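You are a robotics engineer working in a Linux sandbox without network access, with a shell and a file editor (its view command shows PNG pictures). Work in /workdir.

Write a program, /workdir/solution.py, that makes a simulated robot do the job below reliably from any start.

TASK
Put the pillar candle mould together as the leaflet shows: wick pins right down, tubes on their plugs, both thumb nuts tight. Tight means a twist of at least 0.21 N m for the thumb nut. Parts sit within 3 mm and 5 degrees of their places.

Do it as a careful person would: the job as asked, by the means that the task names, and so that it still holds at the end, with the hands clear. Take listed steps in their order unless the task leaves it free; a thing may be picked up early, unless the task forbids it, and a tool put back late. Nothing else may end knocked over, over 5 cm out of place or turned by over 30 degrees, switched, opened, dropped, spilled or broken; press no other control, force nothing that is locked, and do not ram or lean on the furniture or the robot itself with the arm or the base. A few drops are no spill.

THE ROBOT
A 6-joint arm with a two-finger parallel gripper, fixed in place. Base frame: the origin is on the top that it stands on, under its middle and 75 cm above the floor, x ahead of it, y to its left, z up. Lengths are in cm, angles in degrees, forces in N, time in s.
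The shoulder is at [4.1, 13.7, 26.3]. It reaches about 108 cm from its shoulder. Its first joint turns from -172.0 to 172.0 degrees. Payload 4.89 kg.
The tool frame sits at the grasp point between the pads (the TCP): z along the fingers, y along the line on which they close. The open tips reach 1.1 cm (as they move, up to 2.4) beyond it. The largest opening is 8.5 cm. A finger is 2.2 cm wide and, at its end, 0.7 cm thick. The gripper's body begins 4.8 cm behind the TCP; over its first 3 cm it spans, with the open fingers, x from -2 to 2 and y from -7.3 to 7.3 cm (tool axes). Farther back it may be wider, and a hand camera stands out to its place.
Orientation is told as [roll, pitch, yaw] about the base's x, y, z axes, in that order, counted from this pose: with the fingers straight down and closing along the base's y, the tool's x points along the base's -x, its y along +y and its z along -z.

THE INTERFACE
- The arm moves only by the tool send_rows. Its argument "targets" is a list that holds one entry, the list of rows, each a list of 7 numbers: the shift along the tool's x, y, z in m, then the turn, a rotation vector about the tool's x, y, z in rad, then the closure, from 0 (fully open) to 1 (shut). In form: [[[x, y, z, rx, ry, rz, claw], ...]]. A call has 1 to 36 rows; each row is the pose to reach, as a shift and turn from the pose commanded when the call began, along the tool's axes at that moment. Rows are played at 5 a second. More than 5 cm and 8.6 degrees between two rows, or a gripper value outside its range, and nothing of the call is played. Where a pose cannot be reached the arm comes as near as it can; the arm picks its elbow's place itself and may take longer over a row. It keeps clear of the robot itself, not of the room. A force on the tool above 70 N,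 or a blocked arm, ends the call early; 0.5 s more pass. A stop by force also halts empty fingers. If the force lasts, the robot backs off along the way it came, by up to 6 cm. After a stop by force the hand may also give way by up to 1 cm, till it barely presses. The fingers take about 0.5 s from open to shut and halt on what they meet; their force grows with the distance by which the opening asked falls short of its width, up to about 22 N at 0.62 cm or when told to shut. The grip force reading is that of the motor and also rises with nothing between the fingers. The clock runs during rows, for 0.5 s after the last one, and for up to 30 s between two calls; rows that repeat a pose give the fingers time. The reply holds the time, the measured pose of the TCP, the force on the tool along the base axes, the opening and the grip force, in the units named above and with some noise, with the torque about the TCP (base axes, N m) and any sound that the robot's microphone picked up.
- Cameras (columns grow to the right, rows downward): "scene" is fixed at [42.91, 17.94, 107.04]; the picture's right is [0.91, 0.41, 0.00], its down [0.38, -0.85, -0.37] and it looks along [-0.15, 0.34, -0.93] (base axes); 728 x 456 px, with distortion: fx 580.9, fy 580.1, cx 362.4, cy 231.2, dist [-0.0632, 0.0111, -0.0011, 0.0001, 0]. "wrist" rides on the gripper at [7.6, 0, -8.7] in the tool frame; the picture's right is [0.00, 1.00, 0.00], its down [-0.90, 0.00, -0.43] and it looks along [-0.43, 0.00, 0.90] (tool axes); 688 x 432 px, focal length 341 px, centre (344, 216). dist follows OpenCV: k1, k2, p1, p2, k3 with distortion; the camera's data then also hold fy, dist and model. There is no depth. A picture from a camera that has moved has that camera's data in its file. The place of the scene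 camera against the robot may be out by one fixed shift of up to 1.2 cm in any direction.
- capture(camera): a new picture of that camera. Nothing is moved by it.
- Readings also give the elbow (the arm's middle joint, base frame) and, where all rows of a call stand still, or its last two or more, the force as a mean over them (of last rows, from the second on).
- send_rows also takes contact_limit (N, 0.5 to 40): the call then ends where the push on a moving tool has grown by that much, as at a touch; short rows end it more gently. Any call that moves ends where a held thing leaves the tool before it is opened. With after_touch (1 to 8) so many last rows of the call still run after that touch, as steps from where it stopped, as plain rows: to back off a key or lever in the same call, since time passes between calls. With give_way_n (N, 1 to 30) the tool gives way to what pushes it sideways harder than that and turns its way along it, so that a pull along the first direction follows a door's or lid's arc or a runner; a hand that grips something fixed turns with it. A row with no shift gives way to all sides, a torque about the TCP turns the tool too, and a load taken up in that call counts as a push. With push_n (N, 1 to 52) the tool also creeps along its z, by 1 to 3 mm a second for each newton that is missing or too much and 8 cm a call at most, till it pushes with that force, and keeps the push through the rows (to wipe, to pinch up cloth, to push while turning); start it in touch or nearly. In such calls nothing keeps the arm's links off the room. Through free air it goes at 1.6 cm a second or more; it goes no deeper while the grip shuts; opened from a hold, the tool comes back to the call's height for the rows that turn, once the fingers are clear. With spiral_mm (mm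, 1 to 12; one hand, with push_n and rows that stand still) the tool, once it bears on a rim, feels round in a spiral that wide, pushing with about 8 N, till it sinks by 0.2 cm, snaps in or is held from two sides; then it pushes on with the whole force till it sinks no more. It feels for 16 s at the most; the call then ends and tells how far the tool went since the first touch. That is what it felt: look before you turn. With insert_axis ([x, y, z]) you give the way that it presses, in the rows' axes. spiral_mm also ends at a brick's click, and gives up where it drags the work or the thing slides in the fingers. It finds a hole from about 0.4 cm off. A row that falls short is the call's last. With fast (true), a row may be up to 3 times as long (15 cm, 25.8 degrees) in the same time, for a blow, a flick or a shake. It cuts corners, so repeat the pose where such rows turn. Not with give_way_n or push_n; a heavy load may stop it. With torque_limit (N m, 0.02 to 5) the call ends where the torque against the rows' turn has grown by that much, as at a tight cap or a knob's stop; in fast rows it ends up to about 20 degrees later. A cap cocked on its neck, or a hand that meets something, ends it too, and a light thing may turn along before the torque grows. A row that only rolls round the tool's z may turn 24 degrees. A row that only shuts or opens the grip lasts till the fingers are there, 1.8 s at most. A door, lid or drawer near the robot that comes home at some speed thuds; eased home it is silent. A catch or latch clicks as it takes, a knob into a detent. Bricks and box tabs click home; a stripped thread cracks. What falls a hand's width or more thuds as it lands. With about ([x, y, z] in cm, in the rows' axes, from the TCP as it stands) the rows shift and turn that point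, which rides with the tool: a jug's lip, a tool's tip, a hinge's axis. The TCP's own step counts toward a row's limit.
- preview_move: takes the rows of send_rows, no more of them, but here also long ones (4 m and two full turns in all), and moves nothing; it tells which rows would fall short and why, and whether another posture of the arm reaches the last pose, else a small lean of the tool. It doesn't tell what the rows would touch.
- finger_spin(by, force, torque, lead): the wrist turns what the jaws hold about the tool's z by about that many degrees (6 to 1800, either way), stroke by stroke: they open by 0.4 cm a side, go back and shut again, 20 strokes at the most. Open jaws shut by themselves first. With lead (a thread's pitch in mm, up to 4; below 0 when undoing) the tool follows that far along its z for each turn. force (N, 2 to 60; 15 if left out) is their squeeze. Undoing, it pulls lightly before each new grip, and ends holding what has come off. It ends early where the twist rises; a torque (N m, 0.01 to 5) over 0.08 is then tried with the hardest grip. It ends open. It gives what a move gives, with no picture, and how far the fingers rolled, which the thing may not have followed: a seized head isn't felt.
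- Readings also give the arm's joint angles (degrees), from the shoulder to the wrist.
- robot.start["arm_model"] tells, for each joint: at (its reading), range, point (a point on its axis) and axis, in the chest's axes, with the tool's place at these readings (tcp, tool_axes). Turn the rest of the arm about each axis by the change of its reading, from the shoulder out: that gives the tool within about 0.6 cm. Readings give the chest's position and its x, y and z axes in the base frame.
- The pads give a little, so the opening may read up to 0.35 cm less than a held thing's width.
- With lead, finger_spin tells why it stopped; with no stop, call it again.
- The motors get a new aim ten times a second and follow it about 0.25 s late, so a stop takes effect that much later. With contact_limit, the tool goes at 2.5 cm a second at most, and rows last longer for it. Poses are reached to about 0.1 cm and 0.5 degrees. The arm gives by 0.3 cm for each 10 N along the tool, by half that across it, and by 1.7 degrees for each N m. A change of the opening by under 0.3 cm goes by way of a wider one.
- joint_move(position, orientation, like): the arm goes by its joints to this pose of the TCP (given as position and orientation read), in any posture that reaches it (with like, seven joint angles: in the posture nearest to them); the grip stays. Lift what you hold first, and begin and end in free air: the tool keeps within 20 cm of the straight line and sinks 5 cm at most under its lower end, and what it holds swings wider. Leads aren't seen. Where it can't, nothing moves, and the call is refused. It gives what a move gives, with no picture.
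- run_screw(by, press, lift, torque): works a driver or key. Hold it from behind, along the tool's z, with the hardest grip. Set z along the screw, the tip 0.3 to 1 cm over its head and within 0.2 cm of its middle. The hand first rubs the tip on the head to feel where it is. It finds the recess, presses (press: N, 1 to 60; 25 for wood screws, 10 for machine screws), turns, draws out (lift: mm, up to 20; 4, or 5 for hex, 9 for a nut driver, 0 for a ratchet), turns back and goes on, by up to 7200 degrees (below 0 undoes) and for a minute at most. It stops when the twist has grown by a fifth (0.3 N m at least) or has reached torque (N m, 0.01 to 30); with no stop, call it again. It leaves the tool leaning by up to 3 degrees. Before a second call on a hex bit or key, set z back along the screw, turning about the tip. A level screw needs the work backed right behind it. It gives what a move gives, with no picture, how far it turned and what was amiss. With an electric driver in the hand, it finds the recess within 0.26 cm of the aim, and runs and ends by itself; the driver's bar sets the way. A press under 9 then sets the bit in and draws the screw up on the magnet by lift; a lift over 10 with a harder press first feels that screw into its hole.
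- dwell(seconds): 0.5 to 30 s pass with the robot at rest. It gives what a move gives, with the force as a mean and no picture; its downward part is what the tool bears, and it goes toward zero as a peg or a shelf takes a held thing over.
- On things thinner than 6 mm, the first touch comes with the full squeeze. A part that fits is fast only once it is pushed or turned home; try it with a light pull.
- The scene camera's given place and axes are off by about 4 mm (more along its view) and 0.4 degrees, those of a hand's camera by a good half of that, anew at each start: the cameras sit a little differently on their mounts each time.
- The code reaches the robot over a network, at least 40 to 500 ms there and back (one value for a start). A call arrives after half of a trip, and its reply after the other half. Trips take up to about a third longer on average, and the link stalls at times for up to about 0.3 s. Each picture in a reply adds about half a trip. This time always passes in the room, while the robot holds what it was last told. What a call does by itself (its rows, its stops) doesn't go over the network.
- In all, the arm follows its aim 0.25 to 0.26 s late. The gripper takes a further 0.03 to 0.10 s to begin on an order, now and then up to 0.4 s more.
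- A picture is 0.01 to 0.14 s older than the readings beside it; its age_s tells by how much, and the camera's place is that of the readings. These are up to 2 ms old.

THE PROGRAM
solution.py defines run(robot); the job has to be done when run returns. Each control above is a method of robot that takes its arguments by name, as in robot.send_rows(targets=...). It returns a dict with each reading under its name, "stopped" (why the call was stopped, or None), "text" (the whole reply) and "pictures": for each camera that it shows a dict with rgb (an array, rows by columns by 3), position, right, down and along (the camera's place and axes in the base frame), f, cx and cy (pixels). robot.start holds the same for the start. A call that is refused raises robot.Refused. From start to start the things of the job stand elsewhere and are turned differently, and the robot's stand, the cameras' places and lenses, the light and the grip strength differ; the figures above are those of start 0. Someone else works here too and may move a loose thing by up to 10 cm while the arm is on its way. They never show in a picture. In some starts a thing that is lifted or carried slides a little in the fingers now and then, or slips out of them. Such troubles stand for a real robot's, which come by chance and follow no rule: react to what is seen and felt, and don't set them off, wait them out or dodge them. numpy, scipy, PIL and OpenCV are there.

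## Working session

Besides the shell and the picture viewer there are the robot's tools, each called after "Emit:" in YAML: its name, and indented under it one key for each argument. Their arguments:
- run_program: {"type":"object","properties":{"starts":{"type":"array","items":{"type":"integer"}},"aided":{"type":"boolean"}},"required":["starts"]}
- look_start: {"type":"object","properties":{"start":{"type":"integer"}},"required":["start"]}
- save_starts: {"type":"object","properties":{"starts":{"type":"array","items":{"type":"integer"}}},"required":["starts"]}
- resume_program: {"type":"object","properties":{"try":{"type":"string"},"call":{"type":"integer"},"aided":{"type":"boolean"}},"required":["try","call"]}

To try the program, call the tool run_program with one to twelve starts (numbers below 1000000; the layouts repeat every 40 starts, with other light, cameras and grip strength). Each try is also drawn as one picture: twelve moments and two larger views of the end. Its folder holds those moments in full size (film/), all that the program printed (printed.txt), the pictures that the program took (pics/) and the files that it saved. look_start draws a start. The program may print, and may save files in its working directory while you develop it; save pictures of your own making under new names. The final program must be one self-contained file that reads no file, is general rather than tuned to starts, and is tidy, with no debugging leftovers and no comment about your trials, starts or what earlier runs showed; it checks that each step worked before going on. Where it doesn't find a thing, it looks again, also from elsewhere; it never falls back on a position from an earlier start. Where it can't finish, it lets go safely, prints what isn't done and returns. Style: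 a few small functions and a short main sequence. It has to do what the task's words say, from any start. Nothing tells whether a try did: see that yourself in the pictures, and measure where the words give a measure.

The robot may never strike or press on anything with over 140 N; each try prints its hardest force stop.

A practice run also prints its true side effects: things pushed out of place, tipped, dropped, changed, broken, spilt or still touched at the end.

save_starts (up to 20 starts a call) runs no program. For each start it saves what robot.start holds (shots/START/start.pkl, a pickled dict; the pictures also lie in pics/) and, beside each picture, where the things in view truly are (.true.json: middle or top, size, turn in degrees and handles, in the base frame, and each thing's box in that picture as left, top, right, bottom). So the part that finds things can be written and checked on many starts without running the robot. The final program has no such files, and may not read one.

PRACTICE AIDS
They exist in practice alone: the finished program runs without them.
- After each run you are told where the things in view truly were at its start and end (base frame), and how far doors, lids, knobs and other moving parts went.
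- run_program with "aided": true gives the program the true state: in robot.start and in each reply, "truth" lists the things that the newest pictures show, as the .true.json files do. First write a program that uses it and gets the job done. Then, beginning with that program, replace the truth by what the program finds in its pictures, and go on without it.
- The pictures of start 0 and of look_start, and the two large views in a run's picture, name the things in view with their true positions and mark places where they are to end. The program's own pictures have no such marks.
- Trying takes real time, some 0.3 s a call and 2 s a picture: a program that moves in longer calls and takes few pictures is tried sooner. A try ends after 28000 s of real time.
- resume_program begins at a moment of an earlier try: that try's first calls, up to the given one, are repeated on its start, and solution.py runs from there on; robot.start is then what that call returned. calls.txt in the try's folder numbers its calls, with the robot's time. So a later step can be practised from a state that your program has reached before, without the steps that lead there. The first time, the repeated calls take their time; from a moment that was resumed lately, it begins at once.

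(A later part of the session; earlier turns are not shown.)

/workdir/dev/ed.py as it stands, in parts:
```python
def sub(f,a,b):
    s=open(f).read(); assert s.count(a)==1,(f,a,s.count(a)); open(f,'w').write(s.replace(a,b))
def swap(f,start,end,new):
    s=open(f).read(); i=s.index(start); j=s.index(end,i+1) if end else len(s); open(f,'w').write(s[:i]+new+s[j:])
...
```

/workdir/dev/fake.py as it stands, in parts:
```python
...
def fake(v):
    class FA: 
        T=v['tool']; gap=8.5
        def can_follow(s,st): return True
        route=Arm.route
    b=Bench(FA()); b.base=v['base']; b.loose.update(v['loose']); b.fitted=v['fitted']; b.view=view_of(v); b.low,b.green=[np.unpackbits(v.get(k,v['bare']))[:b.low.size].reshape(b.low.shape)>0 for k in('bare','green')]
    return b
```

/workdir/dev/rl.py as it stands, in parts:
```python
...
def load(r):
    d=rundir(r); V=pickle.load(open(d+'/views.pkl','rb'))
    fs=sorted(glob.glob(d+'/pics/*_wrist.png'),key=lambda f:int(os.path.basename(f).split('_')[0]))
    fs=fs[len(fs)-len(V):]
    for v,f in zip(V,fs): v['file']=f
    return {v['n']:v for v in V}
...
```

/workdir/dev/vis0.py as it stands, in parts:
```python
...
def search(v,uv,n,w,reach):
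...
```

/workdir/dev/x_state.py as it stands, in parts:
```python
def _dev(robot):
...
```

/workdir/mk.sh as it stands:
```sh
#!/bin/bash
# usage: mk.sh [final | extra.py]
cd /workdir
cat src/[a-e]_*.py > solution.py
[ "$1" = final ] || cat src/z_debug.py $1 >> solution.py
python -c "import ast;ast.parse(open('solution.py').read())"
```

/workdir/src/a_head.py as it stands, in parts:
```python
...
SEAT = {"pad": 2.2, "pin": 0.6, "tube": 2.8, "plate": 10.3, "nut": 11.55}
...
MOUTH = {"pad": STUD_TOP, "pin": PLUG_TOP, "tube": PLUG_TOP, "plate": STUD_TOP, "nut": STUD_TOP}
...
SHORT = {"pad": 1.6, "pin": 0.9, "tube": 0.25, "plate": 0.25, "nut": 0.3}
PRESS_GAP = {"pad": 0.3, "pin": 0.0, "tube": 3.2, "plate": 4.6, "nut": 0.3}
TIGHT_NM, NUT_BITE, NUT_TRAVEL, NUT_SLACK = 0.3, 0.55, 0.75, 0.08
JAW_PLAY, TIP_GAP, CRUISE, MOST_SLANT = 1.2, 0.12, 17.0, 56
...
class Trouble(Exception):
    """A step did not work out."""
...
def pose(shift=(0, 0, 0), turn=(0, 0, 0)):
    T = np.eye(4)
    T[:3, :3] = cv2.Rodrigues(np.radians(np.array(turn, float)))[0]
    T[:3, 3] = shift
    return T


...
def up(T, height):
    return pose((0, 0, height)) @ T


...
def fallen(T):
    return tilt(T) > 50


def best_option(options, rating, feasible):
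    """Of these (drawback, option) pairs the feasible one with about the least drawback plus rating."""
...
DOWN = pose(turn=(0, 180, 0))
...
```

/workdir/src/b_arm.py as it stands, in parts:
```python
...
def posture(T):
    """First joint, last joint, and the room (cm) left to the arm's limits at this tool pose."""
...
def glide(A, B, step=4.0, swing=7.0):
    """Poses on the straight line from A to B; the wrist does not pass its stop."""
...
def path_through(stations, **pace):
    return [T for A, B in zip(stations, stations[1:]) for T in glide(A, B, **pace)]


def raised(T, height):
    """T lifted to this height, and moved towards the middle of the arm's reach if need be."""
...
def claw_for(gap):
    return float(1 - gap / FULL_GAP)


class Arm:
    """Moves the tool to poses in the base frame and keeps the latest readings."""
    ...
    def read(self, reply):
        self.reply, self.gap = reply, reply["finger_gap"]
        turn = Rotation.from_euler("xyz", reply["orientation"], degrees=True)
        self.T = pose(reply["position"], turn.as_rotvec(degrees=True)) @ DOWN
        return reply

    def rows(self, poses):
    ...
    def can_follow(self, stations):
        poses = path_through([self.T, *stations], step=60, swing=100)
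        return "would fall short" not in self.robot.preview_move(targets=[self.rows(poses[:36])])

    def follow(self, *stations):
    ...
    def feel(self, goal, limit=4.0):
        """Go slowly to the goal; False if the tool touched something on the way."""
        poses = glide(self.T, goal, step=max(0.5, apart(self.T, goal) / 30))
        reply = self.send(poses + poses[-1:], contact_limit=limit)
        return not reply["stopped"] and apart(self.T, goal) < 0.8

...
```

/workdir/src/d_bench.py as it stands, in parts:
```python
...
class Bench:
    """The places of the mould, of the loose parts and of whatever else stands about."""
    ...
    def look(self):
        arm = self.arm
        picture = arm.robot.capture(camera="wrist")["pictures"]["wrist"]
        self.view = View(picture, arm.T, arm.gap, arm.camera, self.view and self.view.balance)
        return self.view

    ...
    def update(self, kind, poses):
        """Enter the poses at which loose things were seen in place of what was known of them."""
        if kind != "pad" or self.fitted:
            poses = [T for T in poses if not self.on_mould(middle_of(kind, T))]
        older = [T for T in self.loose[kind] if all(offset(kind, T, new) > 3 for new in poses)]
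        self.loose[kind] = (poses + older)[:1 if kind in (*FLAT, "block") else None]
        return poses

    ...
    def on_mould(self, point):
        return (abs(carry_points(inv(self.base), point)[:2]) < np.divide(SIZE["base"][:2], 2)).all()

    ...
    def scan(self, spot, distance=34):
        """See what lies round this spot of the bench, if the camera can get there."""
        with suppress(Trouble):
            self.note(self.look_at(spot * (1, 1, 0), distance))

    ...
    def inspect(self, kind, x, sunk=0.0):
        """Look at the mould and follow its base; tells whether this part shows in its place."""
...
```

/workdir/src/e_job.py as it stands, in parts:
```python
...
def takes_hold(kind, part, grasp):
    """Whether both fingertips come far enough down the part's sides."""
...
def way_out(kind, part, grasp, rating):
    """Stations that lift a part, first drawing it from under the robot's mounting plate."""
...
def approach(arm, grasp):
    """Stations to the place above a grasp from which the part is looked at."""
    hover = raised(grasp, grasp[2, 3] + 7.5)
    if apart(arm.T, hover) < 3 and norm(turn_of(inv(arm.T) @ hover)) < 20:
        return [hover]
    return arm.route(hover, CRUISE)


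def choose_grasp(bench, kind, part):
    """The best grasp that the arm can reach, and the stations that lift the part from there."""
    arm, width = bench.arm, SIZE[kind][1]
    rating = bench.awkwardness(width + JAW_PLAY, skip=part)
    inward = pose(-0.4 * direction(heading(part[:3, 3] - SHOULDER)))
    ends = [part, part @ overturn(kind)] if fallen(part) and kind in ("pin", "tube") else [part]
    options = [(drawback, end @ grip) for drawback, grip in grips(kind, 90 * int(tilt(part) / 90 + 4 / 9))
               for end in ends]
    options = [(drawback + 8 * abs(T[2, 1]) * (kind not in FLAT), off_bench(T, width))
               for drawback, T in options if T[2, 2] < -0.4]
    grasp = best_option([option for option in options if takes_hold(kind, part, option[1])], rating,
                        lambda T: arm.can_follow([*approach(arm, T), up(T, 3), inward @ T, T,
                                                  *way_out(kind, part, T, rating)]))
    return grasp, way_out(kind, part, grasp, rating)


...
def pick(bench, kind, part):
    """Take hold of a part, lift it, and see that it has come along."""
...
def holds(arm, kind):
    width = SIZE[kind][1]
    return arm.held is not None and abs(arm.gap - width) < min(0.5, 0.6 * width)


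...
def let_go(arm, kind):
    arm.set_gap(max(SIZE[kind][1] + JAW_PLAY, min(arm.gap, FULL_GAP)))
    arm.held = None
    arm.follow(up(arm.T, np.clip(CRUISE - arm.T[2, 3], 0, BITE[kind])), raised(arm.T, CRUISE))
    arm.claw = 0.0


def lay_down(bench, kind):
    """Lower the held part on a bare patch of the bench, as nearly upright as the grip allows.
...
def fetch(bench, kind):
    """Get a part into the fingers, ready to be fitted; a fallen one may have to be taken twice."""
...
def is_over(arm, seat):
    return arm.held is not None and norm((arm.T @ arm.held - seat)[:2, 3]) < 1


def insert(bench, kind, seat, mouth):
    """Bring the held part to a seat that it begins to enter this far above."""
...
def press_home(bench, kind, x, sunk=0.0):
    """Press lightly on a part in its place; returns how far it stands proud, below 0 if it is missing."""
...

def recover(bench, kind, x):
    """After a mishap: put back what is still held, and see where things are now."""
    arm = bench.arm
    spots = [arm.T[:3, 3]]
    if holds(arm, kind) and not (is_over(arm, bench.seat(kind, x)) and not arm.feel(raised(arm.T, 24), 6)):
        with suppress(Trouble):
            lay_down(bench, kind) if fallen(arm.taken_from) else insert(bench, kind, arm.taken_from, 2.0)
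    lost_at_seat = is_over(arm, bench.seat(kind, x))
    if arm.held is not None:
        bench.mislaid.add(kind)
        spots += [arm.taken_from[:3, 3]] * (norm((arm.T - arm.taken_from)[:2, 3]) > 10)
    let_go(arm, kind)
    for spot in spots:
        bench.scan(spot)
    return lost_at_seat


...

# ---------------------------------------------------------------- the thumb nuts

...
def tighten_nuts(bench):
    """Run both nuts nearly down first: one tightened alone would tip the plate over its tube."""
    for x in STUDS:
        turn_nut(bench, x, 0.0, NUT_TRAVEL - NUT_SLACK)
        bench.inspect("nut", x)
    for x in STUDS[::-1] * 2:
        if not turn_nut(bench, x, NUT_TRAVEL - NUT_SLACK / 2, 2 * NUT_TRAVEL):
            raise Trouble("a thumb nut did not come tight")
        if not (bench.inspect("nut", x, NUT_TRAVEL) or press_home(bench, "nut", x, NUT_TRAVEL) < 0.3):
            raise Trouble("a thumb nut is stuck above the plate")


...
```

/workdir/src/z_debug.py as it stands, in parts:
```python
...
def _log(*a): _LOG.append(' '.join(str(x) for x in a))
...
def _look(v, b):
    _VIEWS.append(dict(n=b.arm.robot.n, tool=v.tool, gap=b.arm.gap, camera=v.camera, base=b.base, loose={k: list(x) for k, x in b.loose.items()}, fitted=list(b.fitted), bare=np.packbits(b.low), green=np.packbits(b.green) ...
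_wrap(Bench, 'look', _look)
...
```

```bash
cd /workdir && sed -n 385,470p runs/021_start11/log.txt | cut -c1-250 | grep -v "every row\|taken$"
```

```text
* ok tube #210
  #211 can_follow<best_option<choose_grasp would fall short: row 3, 4, 5, 6, 7, 8, 9 (row 3: the arm would meet the robot's body; short by 1.1 cm and 2.0 degrees; no clear posture reaches the last pose from here; it does with the tool turned by [-3.0
  #212 can_follow<best_option<choose_grasp would fall short: row 3, 4, 5, 6, 7, 8, 9 (row 3: the arm would meet the robot's body; short by 1.7 cm and 2.0 degrees; no clear posture reaches the last pose from here; it does with the tool turned by [-3.0
  #213 can_follow<best_option<choose_grasp would fall short: row 3, 4, 5, 6, 7, 8, 9 (row 3: the arm would meet the robot's body; short by 2.5 cm and 4.0 degrees; another posture of the arm reaches the last pose)
  #214 can_follow<best_option<choose_grasp would fall short: row 3, 4, 5, 6, 7, 8, 9 (row 3: the arm would meet the robot's body; short by 2.9 cm and 4.0 degrees; another posture of the arm reaches the last pose)
  #215 can_follow<best_option<choose_grasp would fall short: row 3, 4, 5, 6, 7, 8, 9 (row 3: the arm would meet the robot's body; short by 2.0 cm and 3.0 degrees; another posture of the arm reaches the last pose)
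   grasp plate (24.00 -2.22 0.07 y103.0 t0.3) held [-2.46  0.   -4.  ][  0. -28.   0.] room 1.8 clear 1.49
  #217 follow<locate<fetch 401.8 [24.8, -6.21, 9.78] [-0.4, 27.9, -77.3] F [0.4, 0.4, 0.1] Tq [0.01, -0.02, 0.02] gap 8.52 mF[0.24, -0.44, -0.67]
   saw plate(23.91 -2.27 0.06 y102.9 t0.1)
  #219 can_follow<best_option<choose_grasp would fall short: row 3, 4, 5, 6, 7, 8, 9 (row 3: the arm would meet the robot's body; short by 1.8 cm and 3.0 degrees; another posture of the arm reaches the last pose)
  #220 can_follow<best_option<choose_grasp would fall short: row 1, 2, 3, 4, 5, 6 (row 1: the arm would meet the robot's body; short by 0.7 cm and 0.0 degrees; no clear posture reaches the last pose from here; it does with the tool turned by [-3.0, 1
  #221 can_follow<best_option<choose_grasp would fall short: row 3, 4, 5, 6, 7, 8, 9 (row 3: the arm would meet the robot's body; short by 2.0 cm and 4.0 degrees; another posture of the arm reaches the last pose)
  #222 can_follow<best_option<choose_grasp would fall short: row 3, 4, 5, 6, 7, 8, 9 (row 3: the arm would meet the robot's body; short by 1.6 cm and 3.0 degrees; another posture of the arm reaches the last pose)
  #223 can_follow<best_option<choose_grasp would fall short: row 3 (row 3: the arm would meet the robot's body; short by 0.8 cm and 0.0 degrees; another posture of the arm reaches the last pose)
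   grasp plate (23.91 -2.27 0.06 y102.9 t0.1) held [-0.84  0.   -3.47][  0. -35.   0.] room 3.2 clear 1.49
  #225 follow<pick<fetch 406.3 [24.67, -4.79, 4.34] [0.4, 34.8, -76.9] F [-0.2, -0.5, -0.9] Tq [0.0, 0.02, -0.01] gap 6.62 mF[0.1, -0.29, -0.48]
  #226 feel<pick<fetch 408.2 [24.55, -4.96, 2.65] [-0.3, 34.8, -77.3] F [-0.4, -0.8, 0.0] Tq [0.02, -0.01, 0.0] gap 6.62
  #227 settle<pick<fetch 409.2 [24.45, -5.02, 2.46] [-0.2, 34.7, -77.3] F [0.4, 0.4, -0.3] Tq [0.03, -0.02, -0.01] gap 6.62
  #228 settle<pick<fetch 410.3 [24.58, -4.84, 2.45] [-0.2, 34.7, -77.2] F [-0.7, 0.2, -0.1] Tq [-0.03, -0.01, -0.03] gap 6.62
  #229 settle<pick<fetch 411.4 [24.58, -4.84, 2.45] [-0.2, 34.7, -77.2] F [0.5, -0.6, 0.8] Tq [0.02, 0.0, -0.01] gap 6.62
  #230 shut_on<pick<fetch 413.4 [24.49, -4.88, 2.44] [-0.2, 34.8, -77.3] F [-0.1, -0.2, 0.7] Tq [0.14, 0.01, 0.0] gap 5.41 mF[-0.2, -0.17, 0.22]
  #231 follow<pick<fetch 414.9 [24.48, -4.65, 5.36] [0.3, 35.1, -77.0] F [0.0, 1.0, 0.4] Tq [-0.03, 0.01, 0.01] gap 5.41 mF[-0.08, -0.03, -0.6]
    TRUE plate [23.9, -2.0, 3.6] y -77.0 t 0 [2.8, 4.3]
   inhand plate [-0.83 -0.06 -3.55][  0.58 -34.69  -0.03] d0.08 #232
* picked plate [-0.83 -0.06 -3.55][  0.58 -34.69  -0.03] #232
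  #234 follow<insert<fit_part 416.7 [24.45, -4.48, 12.4] [0.2, 35.1, -77.0] F [1.3, 0.0, -1.4] Tq [-0.03, -0.04, 0.02] gap 5.41 out of reach, approached as far as the arm can: row 3 (row 3: the arm would meet the robot's body; short by 2.6 cm and 0.0
    TRUE plate [23.8, -1.8, 10.6] y -77.0 t 0 [9.9, 11.3]
!! TROUBLE in insert the arm did not get there (out of reach)
  #236 follow<insert<recover 418.2 [24.45, -4.48, 12.41] [0.3, 35.0, -77.0] F [-0.1, -0.1, -0.8] Tq [-0.07, -0.02, 0.01] gap 5.41 mF[0.07, -0.26, -0.9]
   inhand plate [-0.81 -0.06 -3.56][  0.69 -34.5    0.01] d0.03 #237
  #238 feel<insert<recover 422.5 [24.85, -5.0, 4.85] [-0.7, 34.4, -77.1] F [0.4, 0.8, -0.2] Tq [-0.02, -0.03, -0.01] gap 5.41
    TRUE plate [24.2, -2.4, 2.9] y -77.0 t 2 [1.7, 4.0]
* SLID plate [ 0.07 -0.02 -0.18] t2 #238 feel
  #239 settle<insert<recover 423.8 [24.62, -4.79, 4.95] [-0.8, 34.5, -77.5] F [-0.1, -1.0, -0.4] Tq [-0.03, -0.02, -0.02] gap 5.41
    TRUE plate [24.0, -2.2, 3.0] y -77.0 t 2 [1.8, 4.1]
  #240 settle<insert<recover 424.9 [24.62, -4.8, 4.94] [-0.8, 34.4, -77.6] F [0.4, 0.2, 0.0] Tq [0.0, 0.03, -0.02] gap 5.41
  #241 settle<insert<recover 425.9 [24.62, -4.95, 4.94] [-0.8, 34.4, -77.1] F [0.1, -0.3, -0.1] Tq [-0.02, 0.01, -0.01] gap 5.41
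    TRUE plate [24.0, -2.4, 3.0] y -77.0 t 2 [1.8, 4.1]
  #242 settle<insert<recover 427.0 [24.55, -4.87, 5.02] [-0.8, 34.4, -77.6] F [0.3, 0.2, -0.3] Tq [-0.02, -0.02, 0.02] gap 5.41
    TRUE plate [23.9, -2.3, 3.0] y -77.0 t 2 [1.8, 4.2]
  #243 settle<insert<recover 428.0 [24.59, -4.92, 4.97] [-0.8, 34.3, -77.1] F [0.4, -0.3, -0.4] Tq [0.0, -0.01, 0.03] gap 5.41
  #244 settle<insert<recover 429.1 [24.66, -4.87, 4.96] [-0.8, 34.3, -77.6] F [0.7, 0.9, -0.8] Tq [-0.01, -0.02, -0.02] gap 5.41
    TRUE plate [24.1, -2.3, 3.0] y -77.0 t 2 [1.8, 4.1]
  #245 settle<insert<recover 430.1 [24.52, -4.85, 5.05] [-0.8, 34.3, -77.1] F [-0.7, -0.1, -0.5] Tq [-0.02, -0.04, 0.01] gap 5.41
    TRUE plate [23.9, -2.3, 3.0] y -77.0 t 3 [1.8, 4.2]
  #246 settle<insert<recover 431.2 [24.67, -4.87, 4.88] [-0.6, 34.6, -77.3] F [-0.3, 0.1, -0.6] Tq [-0.04, 0.02, 0.0] gap 5.41
    TRUE plate [24.0, -2.3, 2.9] y -77.0 t 2 [1.8, 4.0]
  #247 lower_to<insert<recover 438.8 [24.63, -4.81, 3.06] [-0.5, 34.7, -77.3] F [-0.6, 1.2, -0.8] Tq [-0.04, -0.06, -0.01] gap 5.41 mF[-0.07, -0.08, -0.73]
    TRUE plate [24.0, -2.2, 1.1] y -77.0 t 2 [0.0, 2.2]
  #248 lower_to<insert<recover 441.4 [24.68, -4.85, 2.86] [-0.5, 34.9, -77.3] F [-0.2, -0.2, 0.3] Tq [0.16, 0.02, 0.0] gap 5.41 mF[-0.08, 0.18, 0.3]
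    TRUE plate [24.1, -2.2, 0.9] y -77.0 t 1 [0.0, 1.8]
  #249 lower_to<insert<recover 443.5 [24.68, -4.85, 2.66] [-0.5, 35.0, -77.2] F [-0.6, 0.0, 0.4] Tq [0.12, 0.03, 0.05] gap 5.41 mF[-0.03, 0.09, 0.24]
    TRUE plate [24.1, -2.2, 0.8] y -77.0 t 1 [0.0, 1.5]
  #250 lower_to<insert<recover 445.0 [24.68, -4.83, 2.63] [-0.5, 34.9, -77.3] F [0.7, -0.2, 0.5] Tq [0.11, 0.02, -0.02] gap 5.41 mF[-0.03, -0.24, 0.05]
    TRUE plate [24.0, -2.2, 0.7] y -77.0 t 0 [0.0, 1.5]
* left 0.09
  #251 set_gap<let_go<insert 446.6 [24.68, -4.8, 2.56] [-0.3, 34.4, -77.1] F [0.0, 0.9, 0.4] Tq [-0.04, -0.01, 0.02] gap 6.63 mF[-0.14, -0.06, -0.11]
    TRUE plate [24.1, -2.2, 0.7] y -77.0 t 0 [0.0, 1.3]
  #252 follow<let_go<insert 448.9 [24.59, -4.9, 17.13] [-0.4, 34.7, -77.3] F [0.3, -0.3, 0.2] Tq [-0.04, 0.0, 0.0] gap 6.63 mF[-0.08, -0.04, 0.2]
  #253 set_gap<let_go<recover 450.3 [24.59, -4.91, 17.13] [-0.4, 34.7, -77.3] F [0.9, -0.4, 0.3] Tq [-0.01, 0.03, 0.01] gap 6.63 mF[-0.12, -0.11, 0.18]
  #254 follow<let_go<recover 451.8 [24.59, -4.9, 17.13] [-0.4, 34.7, -77.3] F [0.4, 0.5, -0.1] Tq [-0.02, -0.02, -0.01] gap 6.63 mF[-0.01, -0.06, 0.02]
  #256 follow<travel<aim_at 455.4 [30.11, -2.33, 22.22] [-15.4, 14.5, -82.2] F [0.0, -0.1, 0.8] Tq [-0.02, -0.05, 0.02] gap 8.53 mF[0.32, 0.31, 0.05]
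   saw plate(24.05 -2.18 0.02 y102.9 t0.3)
  #259 follow<travel<aim_at 460.6 [23.01, -44.6, 19.44] [0.1, 14.9, -40.3] F [-0.5, -0.1, -0.2] Tq [0.01, -0.01, -0.01] gap 8.53 mF[-0.08, -0.45, 0.02]
   insp base [-0.05 -0.04  0.  ][ 0.   -0.   -0.01] m0.93
   insp plate [-0.12  0.13  0.32][ 0.   -0.37  0.46] m0.07
* BAD plate #260
  #261 can_follow<best_option<choose_grasp would fall short: row 3, 4, 5, 6, 7, 8, 9 (row 3: the arm would meet the robot's body; short by 1.9 cm and 2.0 degrees; another posture of the arm reaches the last pose)
  #262 can_follow<best_option<choose_grasp would fall short: row 3, 4, 5, 6, 7, 8, 9 (row 3: the arm would meet the robot's body; short by 1.2 cm and 1.0 degrees; no clear posture reaches the last pose from here; it does with the tool turned by [-3.0
  #263 can_follow<best_option<choose_grasp would fall short: row 3, 4, 5, 6, 7, 8, 9 (row 3: the arm would meet the robot's body; short by 1.6 cm and 2.0 degrees; another posture of the arm reaches the last pose)
  #264 can_follow<best_option<choose_grasp would fall short: row 3, 4, 5, 6, 7, 8, 9 (row 3: the arm would meet the robot's body; short by 2.2 cm and 2.0 degrees; another posture of the arm reaches the last pose)
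  #265 can_follow<best_option<choose_grasp would fall short: row 6, 7 (row 6: the arm would meet the robot's body; short by 1.7 cm and 0.0 degrees; another posture of the arm reaches the last pose)
   grasp plate (24.05 -2.18 0.02 y102.9 t0.3) held [-0.81  0.   -3.51][  0. -35.   0.] room 3.2 clear 1.49
  #267 follow<locate<fetch 467.0 [24.48, -4.85, 9.98] [0.3, 35.3, -76.7] F [0.6, 0.1, -0.5] Tq [0.02, -0.01, 0.02] gap 8.53 mF[-0.05, -0.19, -0.65]
```

```bash
cd /workdir && for r in 6 20 22; do echo == $r; grep -B22 "TROUBLE" runs/021_start$r/log.txt | cut -c1-200 | grep -v "can_follow\|taken$"; done
```

```text
== 6
   grasp plate (39.70 -13.87 0.85 y176.6 t18.3) held [-0.01  0.   -2.39][ 0. -0.  0.] room 4.0 clear 1.30
  #201 follow<locate<fetch 376.8 [39.73, -13.09, 10.72] [18.3, -0.2, 176.8] F [0.3, 0.8, 0.6] Tq [-0.01, 0.01, 0.01] gap 8.5 mF[0.31, 0.05, -0.33]
   saw plate(39.66 -13.90 0.86 y176.6 t18.1) nut(41.20 -40.55 -0.00 y0.0 t0.0)
   grasp plate (39.66 -13.90 0.86 y176.6 t18.1) held [ 0.    0.   -2.36][ 0. -0.  0.] room 4.0 clear 1.30
  #204 follow<pick<fetch 379.5 [39.41, -13.31, 5.32] [18.0, 0.1, 176.8] F [0.2, -0.3, 0.6] Tq [-0.02, 0.03, 0.03] gap 6.63 mF[0.25, -0.33, 0.09]
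  #205 feel<pick<fetch 381.5 [39.87, -12.98, 3.11] [18.0, 0.1, 176.3] F [0.8, 0.2, -0.2] Tq [0.0, 0.01, -0.03] gap 6.61
  #206 settle<pick<fetch 382.5 [39.74, -13.08, 3.12] [18.0, 0.1, 176.3] F [-0.3, -0.5, 0.5] Tq [-0.03, 0.02, 0.02] gap 6.63
  #207 settle<pick<fetch 383.5 [39.65, -13.18, 3.11] [18.0, 0.1, 176.3] F [-0.1, 0.1, 0.5] Tq [0.01, 0.0, 0.02] gap 6.63
  #208 shut_on<pick<fetch 385.6 [39.65, -13.15, 3.13] [17.9, 0.1, 176.3] F [-0.4, 0.3, 0.4] Tq [-0.03, 0.03, 0.0] gap 5.39 mF[0.01, 0.27, 0.83]
    TRUE plate [39.7, -13.7, 1.5] y 176.0 t 18 [0.0, 2.9]
    TRUE rest [28.0, -24.1, 0.6] y -89.0 t 0 [0.0, 1.2]
  #209 follow<pick<fetch 386.9 [39.74, -13.08, 6.09] [18.3, 0.3, 176.7] F [0.0, 1.0, -0.6] Tq [0.0, 0.0, -0.06] gap 5.39 mF[0.25, -0.19, -0.97]
    TRUE plate [39.8, -13.6, 4.4] y 177.0 t 18 [2.9, 5.9]
   inhand plate [-0.03 -0.01 -2.39][-0.2  -0.3   0.15] d0.03 #210
* picked plate [-0.03 -0.01 -2.39][-0.2  -0.3   0.15] #210
  #212 follow<insert<fit_part 389.6 [37.73, -19.51, 16.74] [15.0, 0.1, -167.0] F [0.2, -0.4, 0.6] Tq [0.0, 0.01, 0.01] gap 0.0 heard: thud stopped in row 9: the held thing left the tool; the commanded
    TRUE plate [39.1, -12.0, 1.2] y -177.0 t 13 [0.0, 2.5]
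!! TROUBLE in insert the arm did not get there (stopped in row 9: the held thing left the tool; the commanded pose is now the measured one)
== 20
* left -0.06
  #133 follow<press_home<fit_part 263.9 [55.5, -16.29, 16.82] [0.2, 0.0, 135.0] F [0.8, -0.3, 0.4] Tq [0.0, 0.02, 0.02] gap 0.0 mF[0.2, 0.02, 0.36]
* pressed -0.06
   grasp tube (52.53 -29.83 0.00 y-0.0 t0.0) held [ 0.    0.   -5.94][ 0. -0.  0.] room 0.7 clear 4.87
  #135 follow<locate<fetch 266.4 [52.62, -29.51, 13.49] [-0.1, -0.1, 120.2] F [-0.2, -0.4, 0.7] Tq [0.0, 0.02, -0.03] gap 8.53 mF[-0.04, -0.47, -0.23]
   saw tube(52.57 -29.86 0.00 y-0.0 t0.0)
   grasp tube (52.57 -29.86 0.00 y-0.0 t0.0) held [ 0.    0.   -5.94][ 0. -0.  0.] room 0.7 clear 4.87
  #138 follow<pick<fetch 268.5 [52.67, -30.03, 10.81] [-0.1, -0.1, 119.8] F [0.7, 0.1, -0.2] Tq [-0.05, 0.01, 0.02] gap 5.34 mF[0.3, -0.07, -0.36]
  #139 feel<pick<fetch 271.4 [52.43, -29.86, 6.06] [-0.1, -0.1, 119.8] F [0.2, 0.2, -0.7] Tq [0.0, 0.0, 0.0] gap 5.34
  #140 settle<pick<fetch 272.4 [52.59, -29.91, 5.89] [-0.1, -0.1, 119.8] F [0.2, -1.0, -0.1] Tq [0.0, 0.03, -0.01] gap 5.34
  #141 shut_on<pick<fetch 274.3 [52.61, -29.94, 5.92] [0.2, 0.2, 120.2] F [0.0, 0.2, 0.3] Tq [0.01, 0.0, 0.03] gap 4.13 mF[-0.14, 0.06, 0.42]
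  #142 follow<pick<fetch 275.7 [52.63, -29.88, 8.91] [-0.1, -0.2, 119.7] F [0.5, -0.8, -0.9] Tq [-0.01, -0.01, -0.01] gap 4.13 mF[-0.27, 0.2, -0.55]
    TRUE tube [52.6, -29.8, 6.7] y 113.0 t 1 [3.0, 10.5]
   inhand tube [ 0.09 -0.   -5.88][ 0.   -0.23  0.  ] d0.04 #143
* picked tube [ 0.09 -0.   -5.88][ 0.   -0.23  0.  ] #143
  #145 follow<insert<fit_part 277.9 [52.5, -28.69, 23.17] [-0.1, -0.2, 119.7] F [1.1, -0.6, 1.0] Tq [0.05, -0.02, 0.02] gap 0.02 stopped in row 7: the held thing left the tool; the commanded pose is n
    TRUE tube [51.6, -30.3, 3.8] y 104.0 t 0 [0.0, 7.5]
!! TROUBLE in insert the arm did not get there (stopped in row 7: the held thing left the tool; the commanded pose is now the measured one)
== 22
  #127 follow<press_home<fit_part 275.8 [22.8, -55.7, 16.93] [-0.3, -0.1, -90.2] F [0.3, -0.4, -0.3] Tq [0.02, 0.0, -0.02] gap 0.0 mF[0.04, 0.26, 0.47]
* pressed -0.04
   grasp tube (30.54 -68.98 0.00 y-0.0 t0.0) held [ 0.    0.   -5.94][ 0. -0.  0.] room 11.0 clear 4.44
  #129 follow<locate<fetch 279.3 [30.66, -68.86, 13.35] [0.1, 0.1, -90.2] F [0.6, 0.1, -0.7] Tq [0.03, 0.04, 0.0] gap 8.51 mF[0.05, -0.14, -0.21]
   saw block(30.30 -84.30 -0.00 y169.8 t0.0) tube(30.52 -69.03 0.00 y-0.0 t0.0) tube(16.57 -72.06 0.00 y0.0 t0.0)
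   grasp tube (30.52 -69.03 0.00 y-0.0 t0.0) held [ 0.    0.   -5.94][ 0. -0.  0.] room 11.0 clear 4.43
  #132 follow<pick<fetch 281.7 [30.54, -69.05, 10.73] [0.1, 0.1, -89.7] F [0.1, 1.6, 0.2] Tq [0.0, 0.02, 0.02] gap 5.33 mF[-0.21, -0.15, -0.26]
  #133 feel<pick<fetch 284.9 [30.37, -69.16, 6.15] [0.1, 0.2, -90.2] F [-0.3, 0.6, -0.2] Tq [0.01, 0.02, -0.01] gap 5.33
  #134 settle<pick<fetch 286.0 [30.59, -69.05, 5.86] [0.1, 0.2, -90.2] F [0.8, 0.4, -0.2] Tq [0.01, -0.04, -0.04] gap 5.33
  #135 shut_on<pick<fetch 288.2 [30.57, -69.06, 5.89] [0.1, 0.1, -90.2] F [0.4, -0.1, 0.5] Tq [0.05, 0.03, -0.01] gap 4.07 mF[0.02, 0.18, 0.04]
    TRUE tube [30.6, -69.0, 3.8] y -130.0 t 0 [0.0, 7.5]
  #136 follow<pick<fetch 289.8 [30.52, -68.97, 8.92] [-0.2, -0.1, -89.9] F [0.0, 0.2, -1.5] Tq [0.01, 0.05, 0.02] gap 4.07 mF[0.04, -0.07, -0.36]
    TRUE tube [30.5, -68.9, 6.8] y -130.0 t 0 [3.0, 10.6]
   inhand tube [ 0.03 -0.01 -5.9 ][ 0.   -0.03  0.  ] d0.05 #137
* picked tube [ 0.03 -0.01 -5.9 ][ 0.   -0.03  0.  ] #137
  #139 follow<insert<fit_part 293.1 [28.2, -61.78, 23.12] [0.0, -0.3, -89.9] F [-0.9, -0.5, -0.1] Tq [-0.03, -0.01, 0.01] gap 0.01 heard: thud stopped in row 10: the held thing left the tool; the comm
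    TRUE tube [26.2, -72.2, 2.1] y -52.0 t 90 [-0.2, 4.3]
!! TROUBLE in insert the arm did not get there (stopped in row 10: the held thing left the tool; the commanded pose is now the measured one)
```

```bash
cd /workdir && sed -n 470,530p runs/021_start11/log.txt | cut -c1-330 | grep -v "taken$\|TRUE" | head -30; grep "#234\|#233" runs/021_start11/log.txt | cut -c1-600; cat dev/fake.py dev/state.py dev/ed.py; python -c "
exec(open('/workdir/dev/fake.py').read())
for z in range(2,30,2):
    T=pose((24.45,-4.48,z),Rotation.from_euler('xyz',[0.2,35.1,-77],degrees=True).as_rotvec(degrees=True))@DOWN
    print(z,posture(T))
"
```

```text
  #267 follow<locate<fetch 467.0 [24.48, -4.85, 9.98] [0.3, 35.3, -76.7] F [0.6, 0.1, -0.5] Tq [0.02, -0.01, 0.02] gap 8.53 mF[-0.05, -0.19, -0.65]
   saw plate(23.99 -2.21 0.03 y102.8 t0.3)
  #269 can_follow<best_option<choose_grasp would fall short: row 1, 3, 4 (row 1: the arm would meet the robot's body; short by 1.2 cm and 0.0 degrees; another posture of the arm reaches the last pose)
  #270 can_follow<best_option<choose_grasp would fall short: row 1, 2, 3, 4, 5, 6 (row 1: the arm would meet the robot's body; short by 0.2 cm and 3.0 degrees; no clear posture reaches the last pose from here; it does with the tool turned by [-3.0, 13.0, 7.0] degrees about the base axes)
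  #271 can_follow<best_option<choose_grasp would fall short: row 1, 3, 4 (row 1: the arm would meet the robot's body; short by 1.0 cm and 0.0 degrees; another posture of the arm reaches the last pose)
  #272 can_follow<best_option<choose_grasp would fall short: row 1, 3, 4, 5 (row 1: the arm would meet the robot's body; short by 1.3 cm and 0.0 degrees; another posture of the arm reaches the last pose)
  #273 can_follow<best_option<choose_grasp would fall short: row 3, 4 (row 3: the arm would meet the robot's body; short by 1.7 cm and 0.0 degrees; another posture of the arm reaches the last pose)
  #274 can_follow<best_option<choose_grasp every row is in reach
   grasp plate (23.99 -2.21 0.03 y102.8 t0.3) held [-0.81  0.   -3.5 ][  0. -35.   0.] room 3.2 clear 1.49
  #275 follow<pick<fetch 471.2 [24.36, -4.69, 4.62] [0.5, 34.8, -77.1] F [0.3, 0.3, 0.0] Tq [0.01, 0.01, 0.02] gap 6.61 mF[0.23, -0.24, -0.8]
  #276 feel<pick<fetch 473.3 [24.71, -4.8, 2.4] [0.3, 35.3, -76.7] F [-0.1, -0.5, -0.5] Tq [0.01, -0.03, 0.0] gap 6.61
  #277 settle<pick<fetch 474.3 [24.61, -4.83, 2.4] [0.5, 34.8, -77.1] F [-0.2, 0.4, 0.0] Tq [-0.02, -0.01, 0.01] gap 6.61
  #278 shut_on<pick<fetch 476.7 [24.61, -4.85, 2.41] [0.5, 34.8, -77.0] F [-0.1, -0.7, -0.3] Tq [-0.02, 0.05, 0.01] gap 5.41 mF[-0.21, -0.16, 0.41]
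  #279 follow<pick<fetch 478.2 [24.6, -4.72, 5.36] [0.3, 35.2, -77.2] F [-0.1, 1.1, -2.1] Tq [-0.04, -0.02, -0.03] gap 5.41 mF[-0.4, -0.09, -0.74]
   inhand plate [-0.86 -0.07 -3.51][  0.27 -34.78   0.19] d0.07 #280
* picked plate [-0.86 -0.07 -3.51][  0.27 -34.78   0.19] #280
  #281 can_follow<best_option<insert every row is in reach
  #282 follow<insert<fit_part 483.5 [23.03, -47.43, 17.14] [-0.5, 34.8, -90.3] F [-0.3, -0.2, -2.4] Tq [0.0, -0.02, 0.0] gap 5.41 mF[-0.07, -0.18, -0.59]
* SLID plate [ 0.24  0.01 -0.36] t4 #282 follow
* inhand plate [-0.6  -0.06 -3.81][  0.24 -38.64  -0.07] d0.39 #283
  #284 feel<insert<fit_part 485.7 [22.75, -47.42, 15.43] [0.0, 38.2, -90.5] F [0.3, 0.0, -0.7] Tq [-0.03, 0.02, -0.03] gap 5.41
  #285 settle<insert<fit_part 486.8 [22.84, -47.37, 15.44] [-0.6, 38.9, -90.4] F [0.0, 0.0, -1.4] Tq [-0.03, 0.0, 0.0] gap 5.41
  #286 settle<insert<fit_part 487.8 [22.92, -47.49, 15.4] [-0.2, 38.4, -90.7] F [-0.6, 0.0, -0.6] Tq [-0.02, 0.01, 0.04] gap 5.41
  #287 settle<insert<fit_part 488.9 [22.88, -47.42, 15.37] [-0.1, 39.0, -90.0] F [-0.4, 0.1, 0.2] Tq [-0.01, 0.02, 0.05] gap 5.41
  #288 settle<insert<fit_part 489.9 [22.81, -47.32, 15.36] [-0.6, 38.7, -90.4] F [-1.1, -0.5, -0.4] Tq [-0.01, 0.02, 0.02] gap 5.41
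  #289 settle<insert<fit_part 491.0 [22.78, -47.47, 15.44] [-0.6, 38.7, -90.4] F [0.7, 0.4, -0.6] Tq [0.0, -0.01, 0.0] gap 5.41
  #290 settle<insert<fit_part 492.1 [22.98, -47.47, 15.39] [-0.6, 38.7, -90.4] F [0.7, 0.8, -0.5] Tq [0.0, 0.01, 0.01] gap 5.41
  #291 settle<insert<fit_part 493.1 [22.9, -47.36, 15.44] [-0.6, 38.7, -90.4] F [0.4, 0.5, -0.8] Tq [-0.03, -0.01, -0.03] gap 5.41
  #292 settle<insert<fit_part 494.2 [22.86, -47.38, 15.33] [-0.6, 38.7, -90.4] F [-0.6, 0.4, -0.7] Tq [-0.02, 0.01, 0.0] gap 5.41
  #293 lower_to<insert<fit_part 501.9 [22.89, -47.39, 12.92] [-0.6, 38.7, -90.4] F [-1.3, -0.1, -1.1] Tq [0.02, -0.01, -0.02] gap 5.41 mF[0.03, 0.07, -0.76]
  #233 can_follow<best_option<insert every row is in reach
  #234 follow<insert<fit_part 416.7 [24.45, -4.48, 12.4] [0.2, 35.1, -77.0] F [1.3, 0.0, -1.4] Tq [-0.03, -0.04, 0.02] gap 5.41 out of reach, approached as far as the arm can: row 3 (row 3: the arm would meet the robot's body; short by 2.6 cm and 0.0 degrees)
exec(open('/workdir/dev/rl.py').read().split("if __name__")[0])
import time
def fake(v):
    class FA: 
        T=v['tool']; gap=8.5
        def can_follow(s,st): return True
        route=Arm.route
    b=Bench(FA()); b.base=v['base']; b.loose.update(v['loose']); b.fitted=v['fitted']; b.view=view_of(v); b.low,b.green=[np.unpackbits(v.get(k,v['bare']))[:b.low.size].reshape(b.low.shape)>0 for k in('bare','green')]
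    return b
# state.py RUN CALL 'code' -> dev/x_state.py : resume with the bench state of the last view at or before CALL
import sys,pickle,base64,zlib
V=[v for v in pickle.load(open(f'/workdir/runs/{sys.argv[1]}/views.pkl','rb')) if v['n']<=int(sys.argv[2])][-1]
S={k:V[k] for k in('camera','base','loose','fitted','bare','green')}
open('/workdir/dev/x_state.py','w').write(f'''
def _dev(robot):
    import base64,zlib
    S = pickle.loads(zlib.decompress(base64.b64decode({base64.b64encode(zlib.compress(pickle.dumps(S)))!r})))
    bench = Bench(Arm(robot)); arm = bench.arm
    arm.camera, bench.base, bench.fitted = S['camera'], S['base'], S['fitted']
    bench.loose.update(S['loose']); bench.low, bench.green = [np.unpackbits(S[k])[:bench.low.size].reshape(bench.low.shape) > 0 for k in ('bare','green')]
    bench.look()
'''+''.join('    '+l+'\n' for l in sys.argv[3].split('\n')))
def sub(f,a,b):
    s=open(f).read(); assert s.count(a)==1,(f,a,s.count(a)); open(f,'w').write(s.replace(a,b))
def swap(f,start,end,new):
    s=open(f).read(); i=s.index(start); j=s.index(end,i+1) if end else len(s); open(f,'w').write(s[:i]+new+s[j:])
A,B,C,D,E,Z=['/workdir/src/'+n for n in('a_head.py','b_arm.py','c_vision.py','d_bench.py','e_job.py','z_debug.py')]
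2 (np.float64(-68.53724770286726), np.float64(6.942539870684253), np.float64(2.9578591481575245))
4 (np.float64(-68.53724770286726), np.float64(6.942539870684253), np.float64(2.9578591481575245))
6 (np.float64(-68.53724770286726), np.float64(6.942539870684253), np.float64(2.9578591481575245))
8 (np.float64(-68.53724770286726), np.float64(6.942539870684253), np.float64(2.9578591481575245))
10 (np.float64(-68.53724770286726), np.float64(6.942539870684253), np.float64(2.9578591481575245))
12 (np.float64(-68.53724770286726), np.float64(6.942539870684253), np.float64(2.9578591481575245))
14 (np.float64(-68.53724770286726), np.float64(6.942539870684253), np.float64(2.9578591481575245))
16 (np.float64(-68.53724770286726), np.float64(6.942539870684253), np.float64(2.9578591481575245))
18 (np.float64(-68.53724770286726), np.float64(6.942539870684253), np.float64(2.9578591481575245))
20 (np.float64(-68.53724770286726), np.float64(6.942539870684253), np.float64(2.9578591481575245))
22 (np.float64(-68.53724770286726), np.float64(6.942539870684253), np.float64(2.9578591481575245))
24 (np.float64(-68.53724770286726), np.float64(6.942539870684253), np.float64(2.9578591481575245))
26 (np.float64(-68.53724770286726), np.float64(6.942539870684253), np.float64(2.9578591481575245))
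28 (np.float64(-68.53724770286726), np.float64(6.942539870684253), np.float64(2.9578591481575245))
```

```bash
cd /workdir && cat > /tmp/e.py <<'EOF'
exec(open('dev/ed.py').read())
sub(A,'PRESS_GAP = {"pad": 0.3, "pin": 0.0, "tube": 3.2, "plate": 4.6, "nut": 0.3}','PRESS_GAP = {"pad": 1.4, "pin": 0.0, "tube": 3.2, "plate": 4.6, "nut": 1.2}')
sub(B,'''        poses = path_through([self.T, *stations], step=60, swing=100)
        return "would fall short" not in self.robot.preview_move(targets=[self.rows(poses[:36])])
''','''        for pace in (1, 1.5, 2, 3, 5, 12):
            poses = path_through([self.T, *stations], step=3 * pace, swing=9 * pace)
            if len(poses) <= 36:
                break
        return "would fall short" not in self.robot.preview_move(targets=[self.rows(poses[:36])])
''')
sub(E,'''    grasp = best_option([option for option in options if takes_hold(kind, part, option[1])], rating,
                        lambda T: arm.can_follow([*approach(arm, T), up(T, 3), inward @ T, T,
                                                  *way_out(kind, part, T, rating)]))
''','''
    def feasible(T):
        lift = way_out(kind, part, T, rating)
        return arm.can_follow([*approach(arm, T), inward @ T, T, *lift, raised(lift[-1], CRUISE)])
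    grasp = best_option([option for option in options if takes_hold(kind, part, option[1])], rating, feasible)
''')
swap(E,'def recover(','# ---------------------------------------------------------------- the thumb nuts','''def put_back(bench, kind):
    if fallen(bench.arm.taken_from) or bench.on_mould(bench.arm.taken_from[:3, 3]):
        lay_down(bench, kind)
    else:
        insert(bench, kind, bench.arm.taken_from, 2.0)


def recover(bench, kind, seat):
    """After a mishap, free the hand and look round; tells whether the part was left at its seat."""
    arm, spots = bench.arm, [bench.arm.T]
    stuck = holds(arm, kind) and is_over(arm, seat) and not arm.feel(raised(arm.T, 24), 6)
    if holds(arm, kind) and not stuck:
        with suppress(Trouble):
            put_back(bench, kind)
    at_seat = is_over(arm, seat)
    if arm.held is not None:
        bench.mislaid.add(kind)
        spots = glide(arm.T, arm.taken_from @ DOWN, step=25, swing=720)
    let_go(arm, kind)
    for spot in spots:
        bench.scan(spot[:3, 3])
    return at_seat


def height_error(bench, kind, x, sunk=0.0):
    """How far a part stands above its place, by sight or else by touch; below 0 if it is missing."""
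    return 0.0 if bench.inspect(kind, x, sunk) else press_home(bench, kind, x, sunk)


def fit_part(bench, kind, x):
    """Fetch a part and put it in its place; if it gets away or sits badly, take it up again."""
    proud = -np.inf
    for _ in range(7):
        seat, at_seat = bench.seat(kind, x), True
        try:
            if proud > 0:
                pick(bench, kind, up(seat, proud))
            else:
                fetch(bench, kind)
            insert(bench, kind, seat, MOUTH[kind] - SEAT[kind])
        except Trouble as trouble:
            print(f"Trying again: {trouble}.")
            at_seat = recover(bench, kind, seat)
        proud = height_error(bench, kind, x) if at_seat else -np.inf
        if abs(proud) < 0.3:
            return bench.fitted.append((kind, x))
    raise Trouble(f"the {kind} could not be fitted")


''')
sub(E,'''        if not (bench.inspect("nut", x, NUT_TRAVEL) or press_home(bench, "nut", x, NUT_TRAVEL) < 0.3):''','''        if abs(height_error(bench, "nut", x, NUT_TRAVEL)) > 0.3:''')
EOF
python /tmp/e.py; cat > dev/state.py <<'EOF'
# state.py RUN CALL 'code' [RUN CALL 'code' ...] -> dev/x_state.py : resume with the bench state of the last view at or before CALL
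import sys,pickle,base64,zlib,re
out='def _dev(robot):\n    import base64,zlib\n    bench = Bench(Arm(robot)); arm = bench.arm\n'
for run,call,code in zip(*[iter(sys.argv[1:])]*3):
    V=[v for v in pickle.load(open(f'/workdir/runs/{run}/views.pkl','rb')) if v['n']<=int(call)][-1]
    S={k:V.get(k) for k in('camera','base','loose','fitted','bare','green','held','taken','mislaid')}
    line=[l for l in open(f'/workdir/runs/{run}/log.txt') if re.match(r'  #(\d+) \S+ [\d.]+ \[',l) and int(l.split()[0][1:])<=int(call)][-1]
    pos=re.search(r'\[.*?\]',line).group(0)
    out+=f'''    if norm(np.subtract(robot.start['position'], {pos})) < 0.15:
        S = pickle.loads(zlib.decompress(base64.b64decode({base64.b64encode(zlib.compress(pickle.dumps(S)))!r})))
        arm.camera, bench.base, bench.fitted, bench.mislaid = S['camera'], S['base'], S['fitted'], S['mislaid'] or set()
        bench.loose.update(S['loose']); bench.low, bench.green = [np.unpackbits(S[k])[:bench.low.size].reshape(bench.low.shape) > 0 for k in ('bare','green')]
        arm.claw = 1.0 if robot.start['finger_force'] > 8 else max(0.0, claw_for(arm.gap))
        if robot.start['finger_force'] > 8: arm.held, arm.taken_from = S['held'], S['taken']
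        bench.look()
'''+''.join('        '+l+'\n' for l in code.split('\n'))+'        return\n'
open('/workdir/dev/x_state.py','w').write(out+'    _log("!! no state")\n')
EOF
python - <<'EOF'
exec(open('/workdir/dev/ed.py').read())
sub(Z,"fitted=list(b.fitted),","fitted=list(b.fitted), held=b.arm.held, taken=b.arm.taken_from, mislaid=set(b.mislaid),")
EOF
head -5 runs/021_start22/calls.txt; tail -3 runs/021_start22/calls.txt
python dev/state.py 021_start22 139 'arm.held=DOWN@flat(0,0,-5.9); arm.taken_from=flat(30.52,-69.03)
recover(bench,"tube",bench.seat("tube",-6.2))
for x in PLUGS: fit_part(bench,"tube",x)' 021_start20 145 'arm.held=DOWN@flat(0,0,-5.9); arm.taken_from=flat(52.57,-29.86)
recover(bench,"tube",bench.seat("tube",-6.2))
fit_part(bench,"tube",-6.2)' 021_start6 212 'arm.held=DOWN@flat(0,0,-2.4); arm.taken_from=flat(39.66,-13.9)
recover(bench,"plate",bench.seat("plate",0))
fit_part(bench,"plate",0)' && ./mk.sh dev/x_state.py
```

```text
1 4.3 s send_rows
2 4.5 s capture
3 5.1 s preview_move
4 10.3 s send_rows
5 10.5 s capture
137 290.0 s capture
138 290.5 s preview_move
139 293.1 s send_rows
```

Emit:
resume_program:
  try: "021_start22"
  call: 139
  aided: true

```text
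start 22: the program ran to its end; ended at 562 s after 150 calls; force stops 0; side effects: none; picture: runs/022_start22/film.png
truly, at the start (base frame, cm): red sealing pad middle [18.4, -26.7, 1.9], turned 19.0 degrees; blue pouring plate middle [22.5, -12.4, 1.9], turned -11.0 degrees; wick pin middle [25.2, -83.3, 6.1], turned -100.0 degrees; mould tube middle [16.7, -72.0, 3.8], turned 55.0 degrees; wick pin middle [30.2, -84.1, 6.1], turned -100.0 degrees; mould tube middle [30.5, -69.0, 3.8], turned -130.0 degrees; wick pin middle [35.1, -85.0, 6.1], turned -100.0 degrees; mould tube middle [40.4, -74.6, 3.8], turned 168.0 degrees; thumb nut middle [36.4, -46.7, 0.9], turned 74.0 degrees; thumb nut middle [35.8, -53.8, 0.9], turned -58.0 degrees; leaflet middle [53.2, -49.6, 13.3], turned -90.0 degrees; mould base middle [22.8, -49.6, 6.2], turned -90.0 degrees; plate rest middle [16.9, -22.2, 0.6], turned -71.0 degrees
truly, at the end (base frame, cm): red sealing pad middle [22.8, -49.6, 2.9], turned -90.0 degrees; wick pin middle [22.6, -43.4, 6.1], turned -140.0 degrees; mould tube middle [22.8, -43.4, 6.6], turned 56.0 degrees; wick pin middle [22.6, -49.5, 6.1], turned -95.0 degrees; mould tube middle [22.8, -55.9, 6.6], turned 134.0 degrees; wick pin middle [22.6, -55.7, 6.1], turned -105.0 degrees; mould tube middle [22.8, -49.6, 6.6], turned -177.0 degrees; thumb nut middle [36.4, -46.7, 0.9], turned 74.0 degrees; thumb nut middle [35.8, -53.8, 0.9], turned -58.0 degrees; mould base middle [22.8, -49.6, 6.2], turned -90.0 degrees; leaflet middle [53.2, -49.6, 13.3], turned -90.0 degrees; plate rest middle [16.9, -22.3, 0.6], turned -71.0 degrees; pin block middle [30.3, -84.2, 1.3], turned -100.0 degrees
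Trying again: the tube does not go down.
!! TROUBLE in insert the tube does not go down
```

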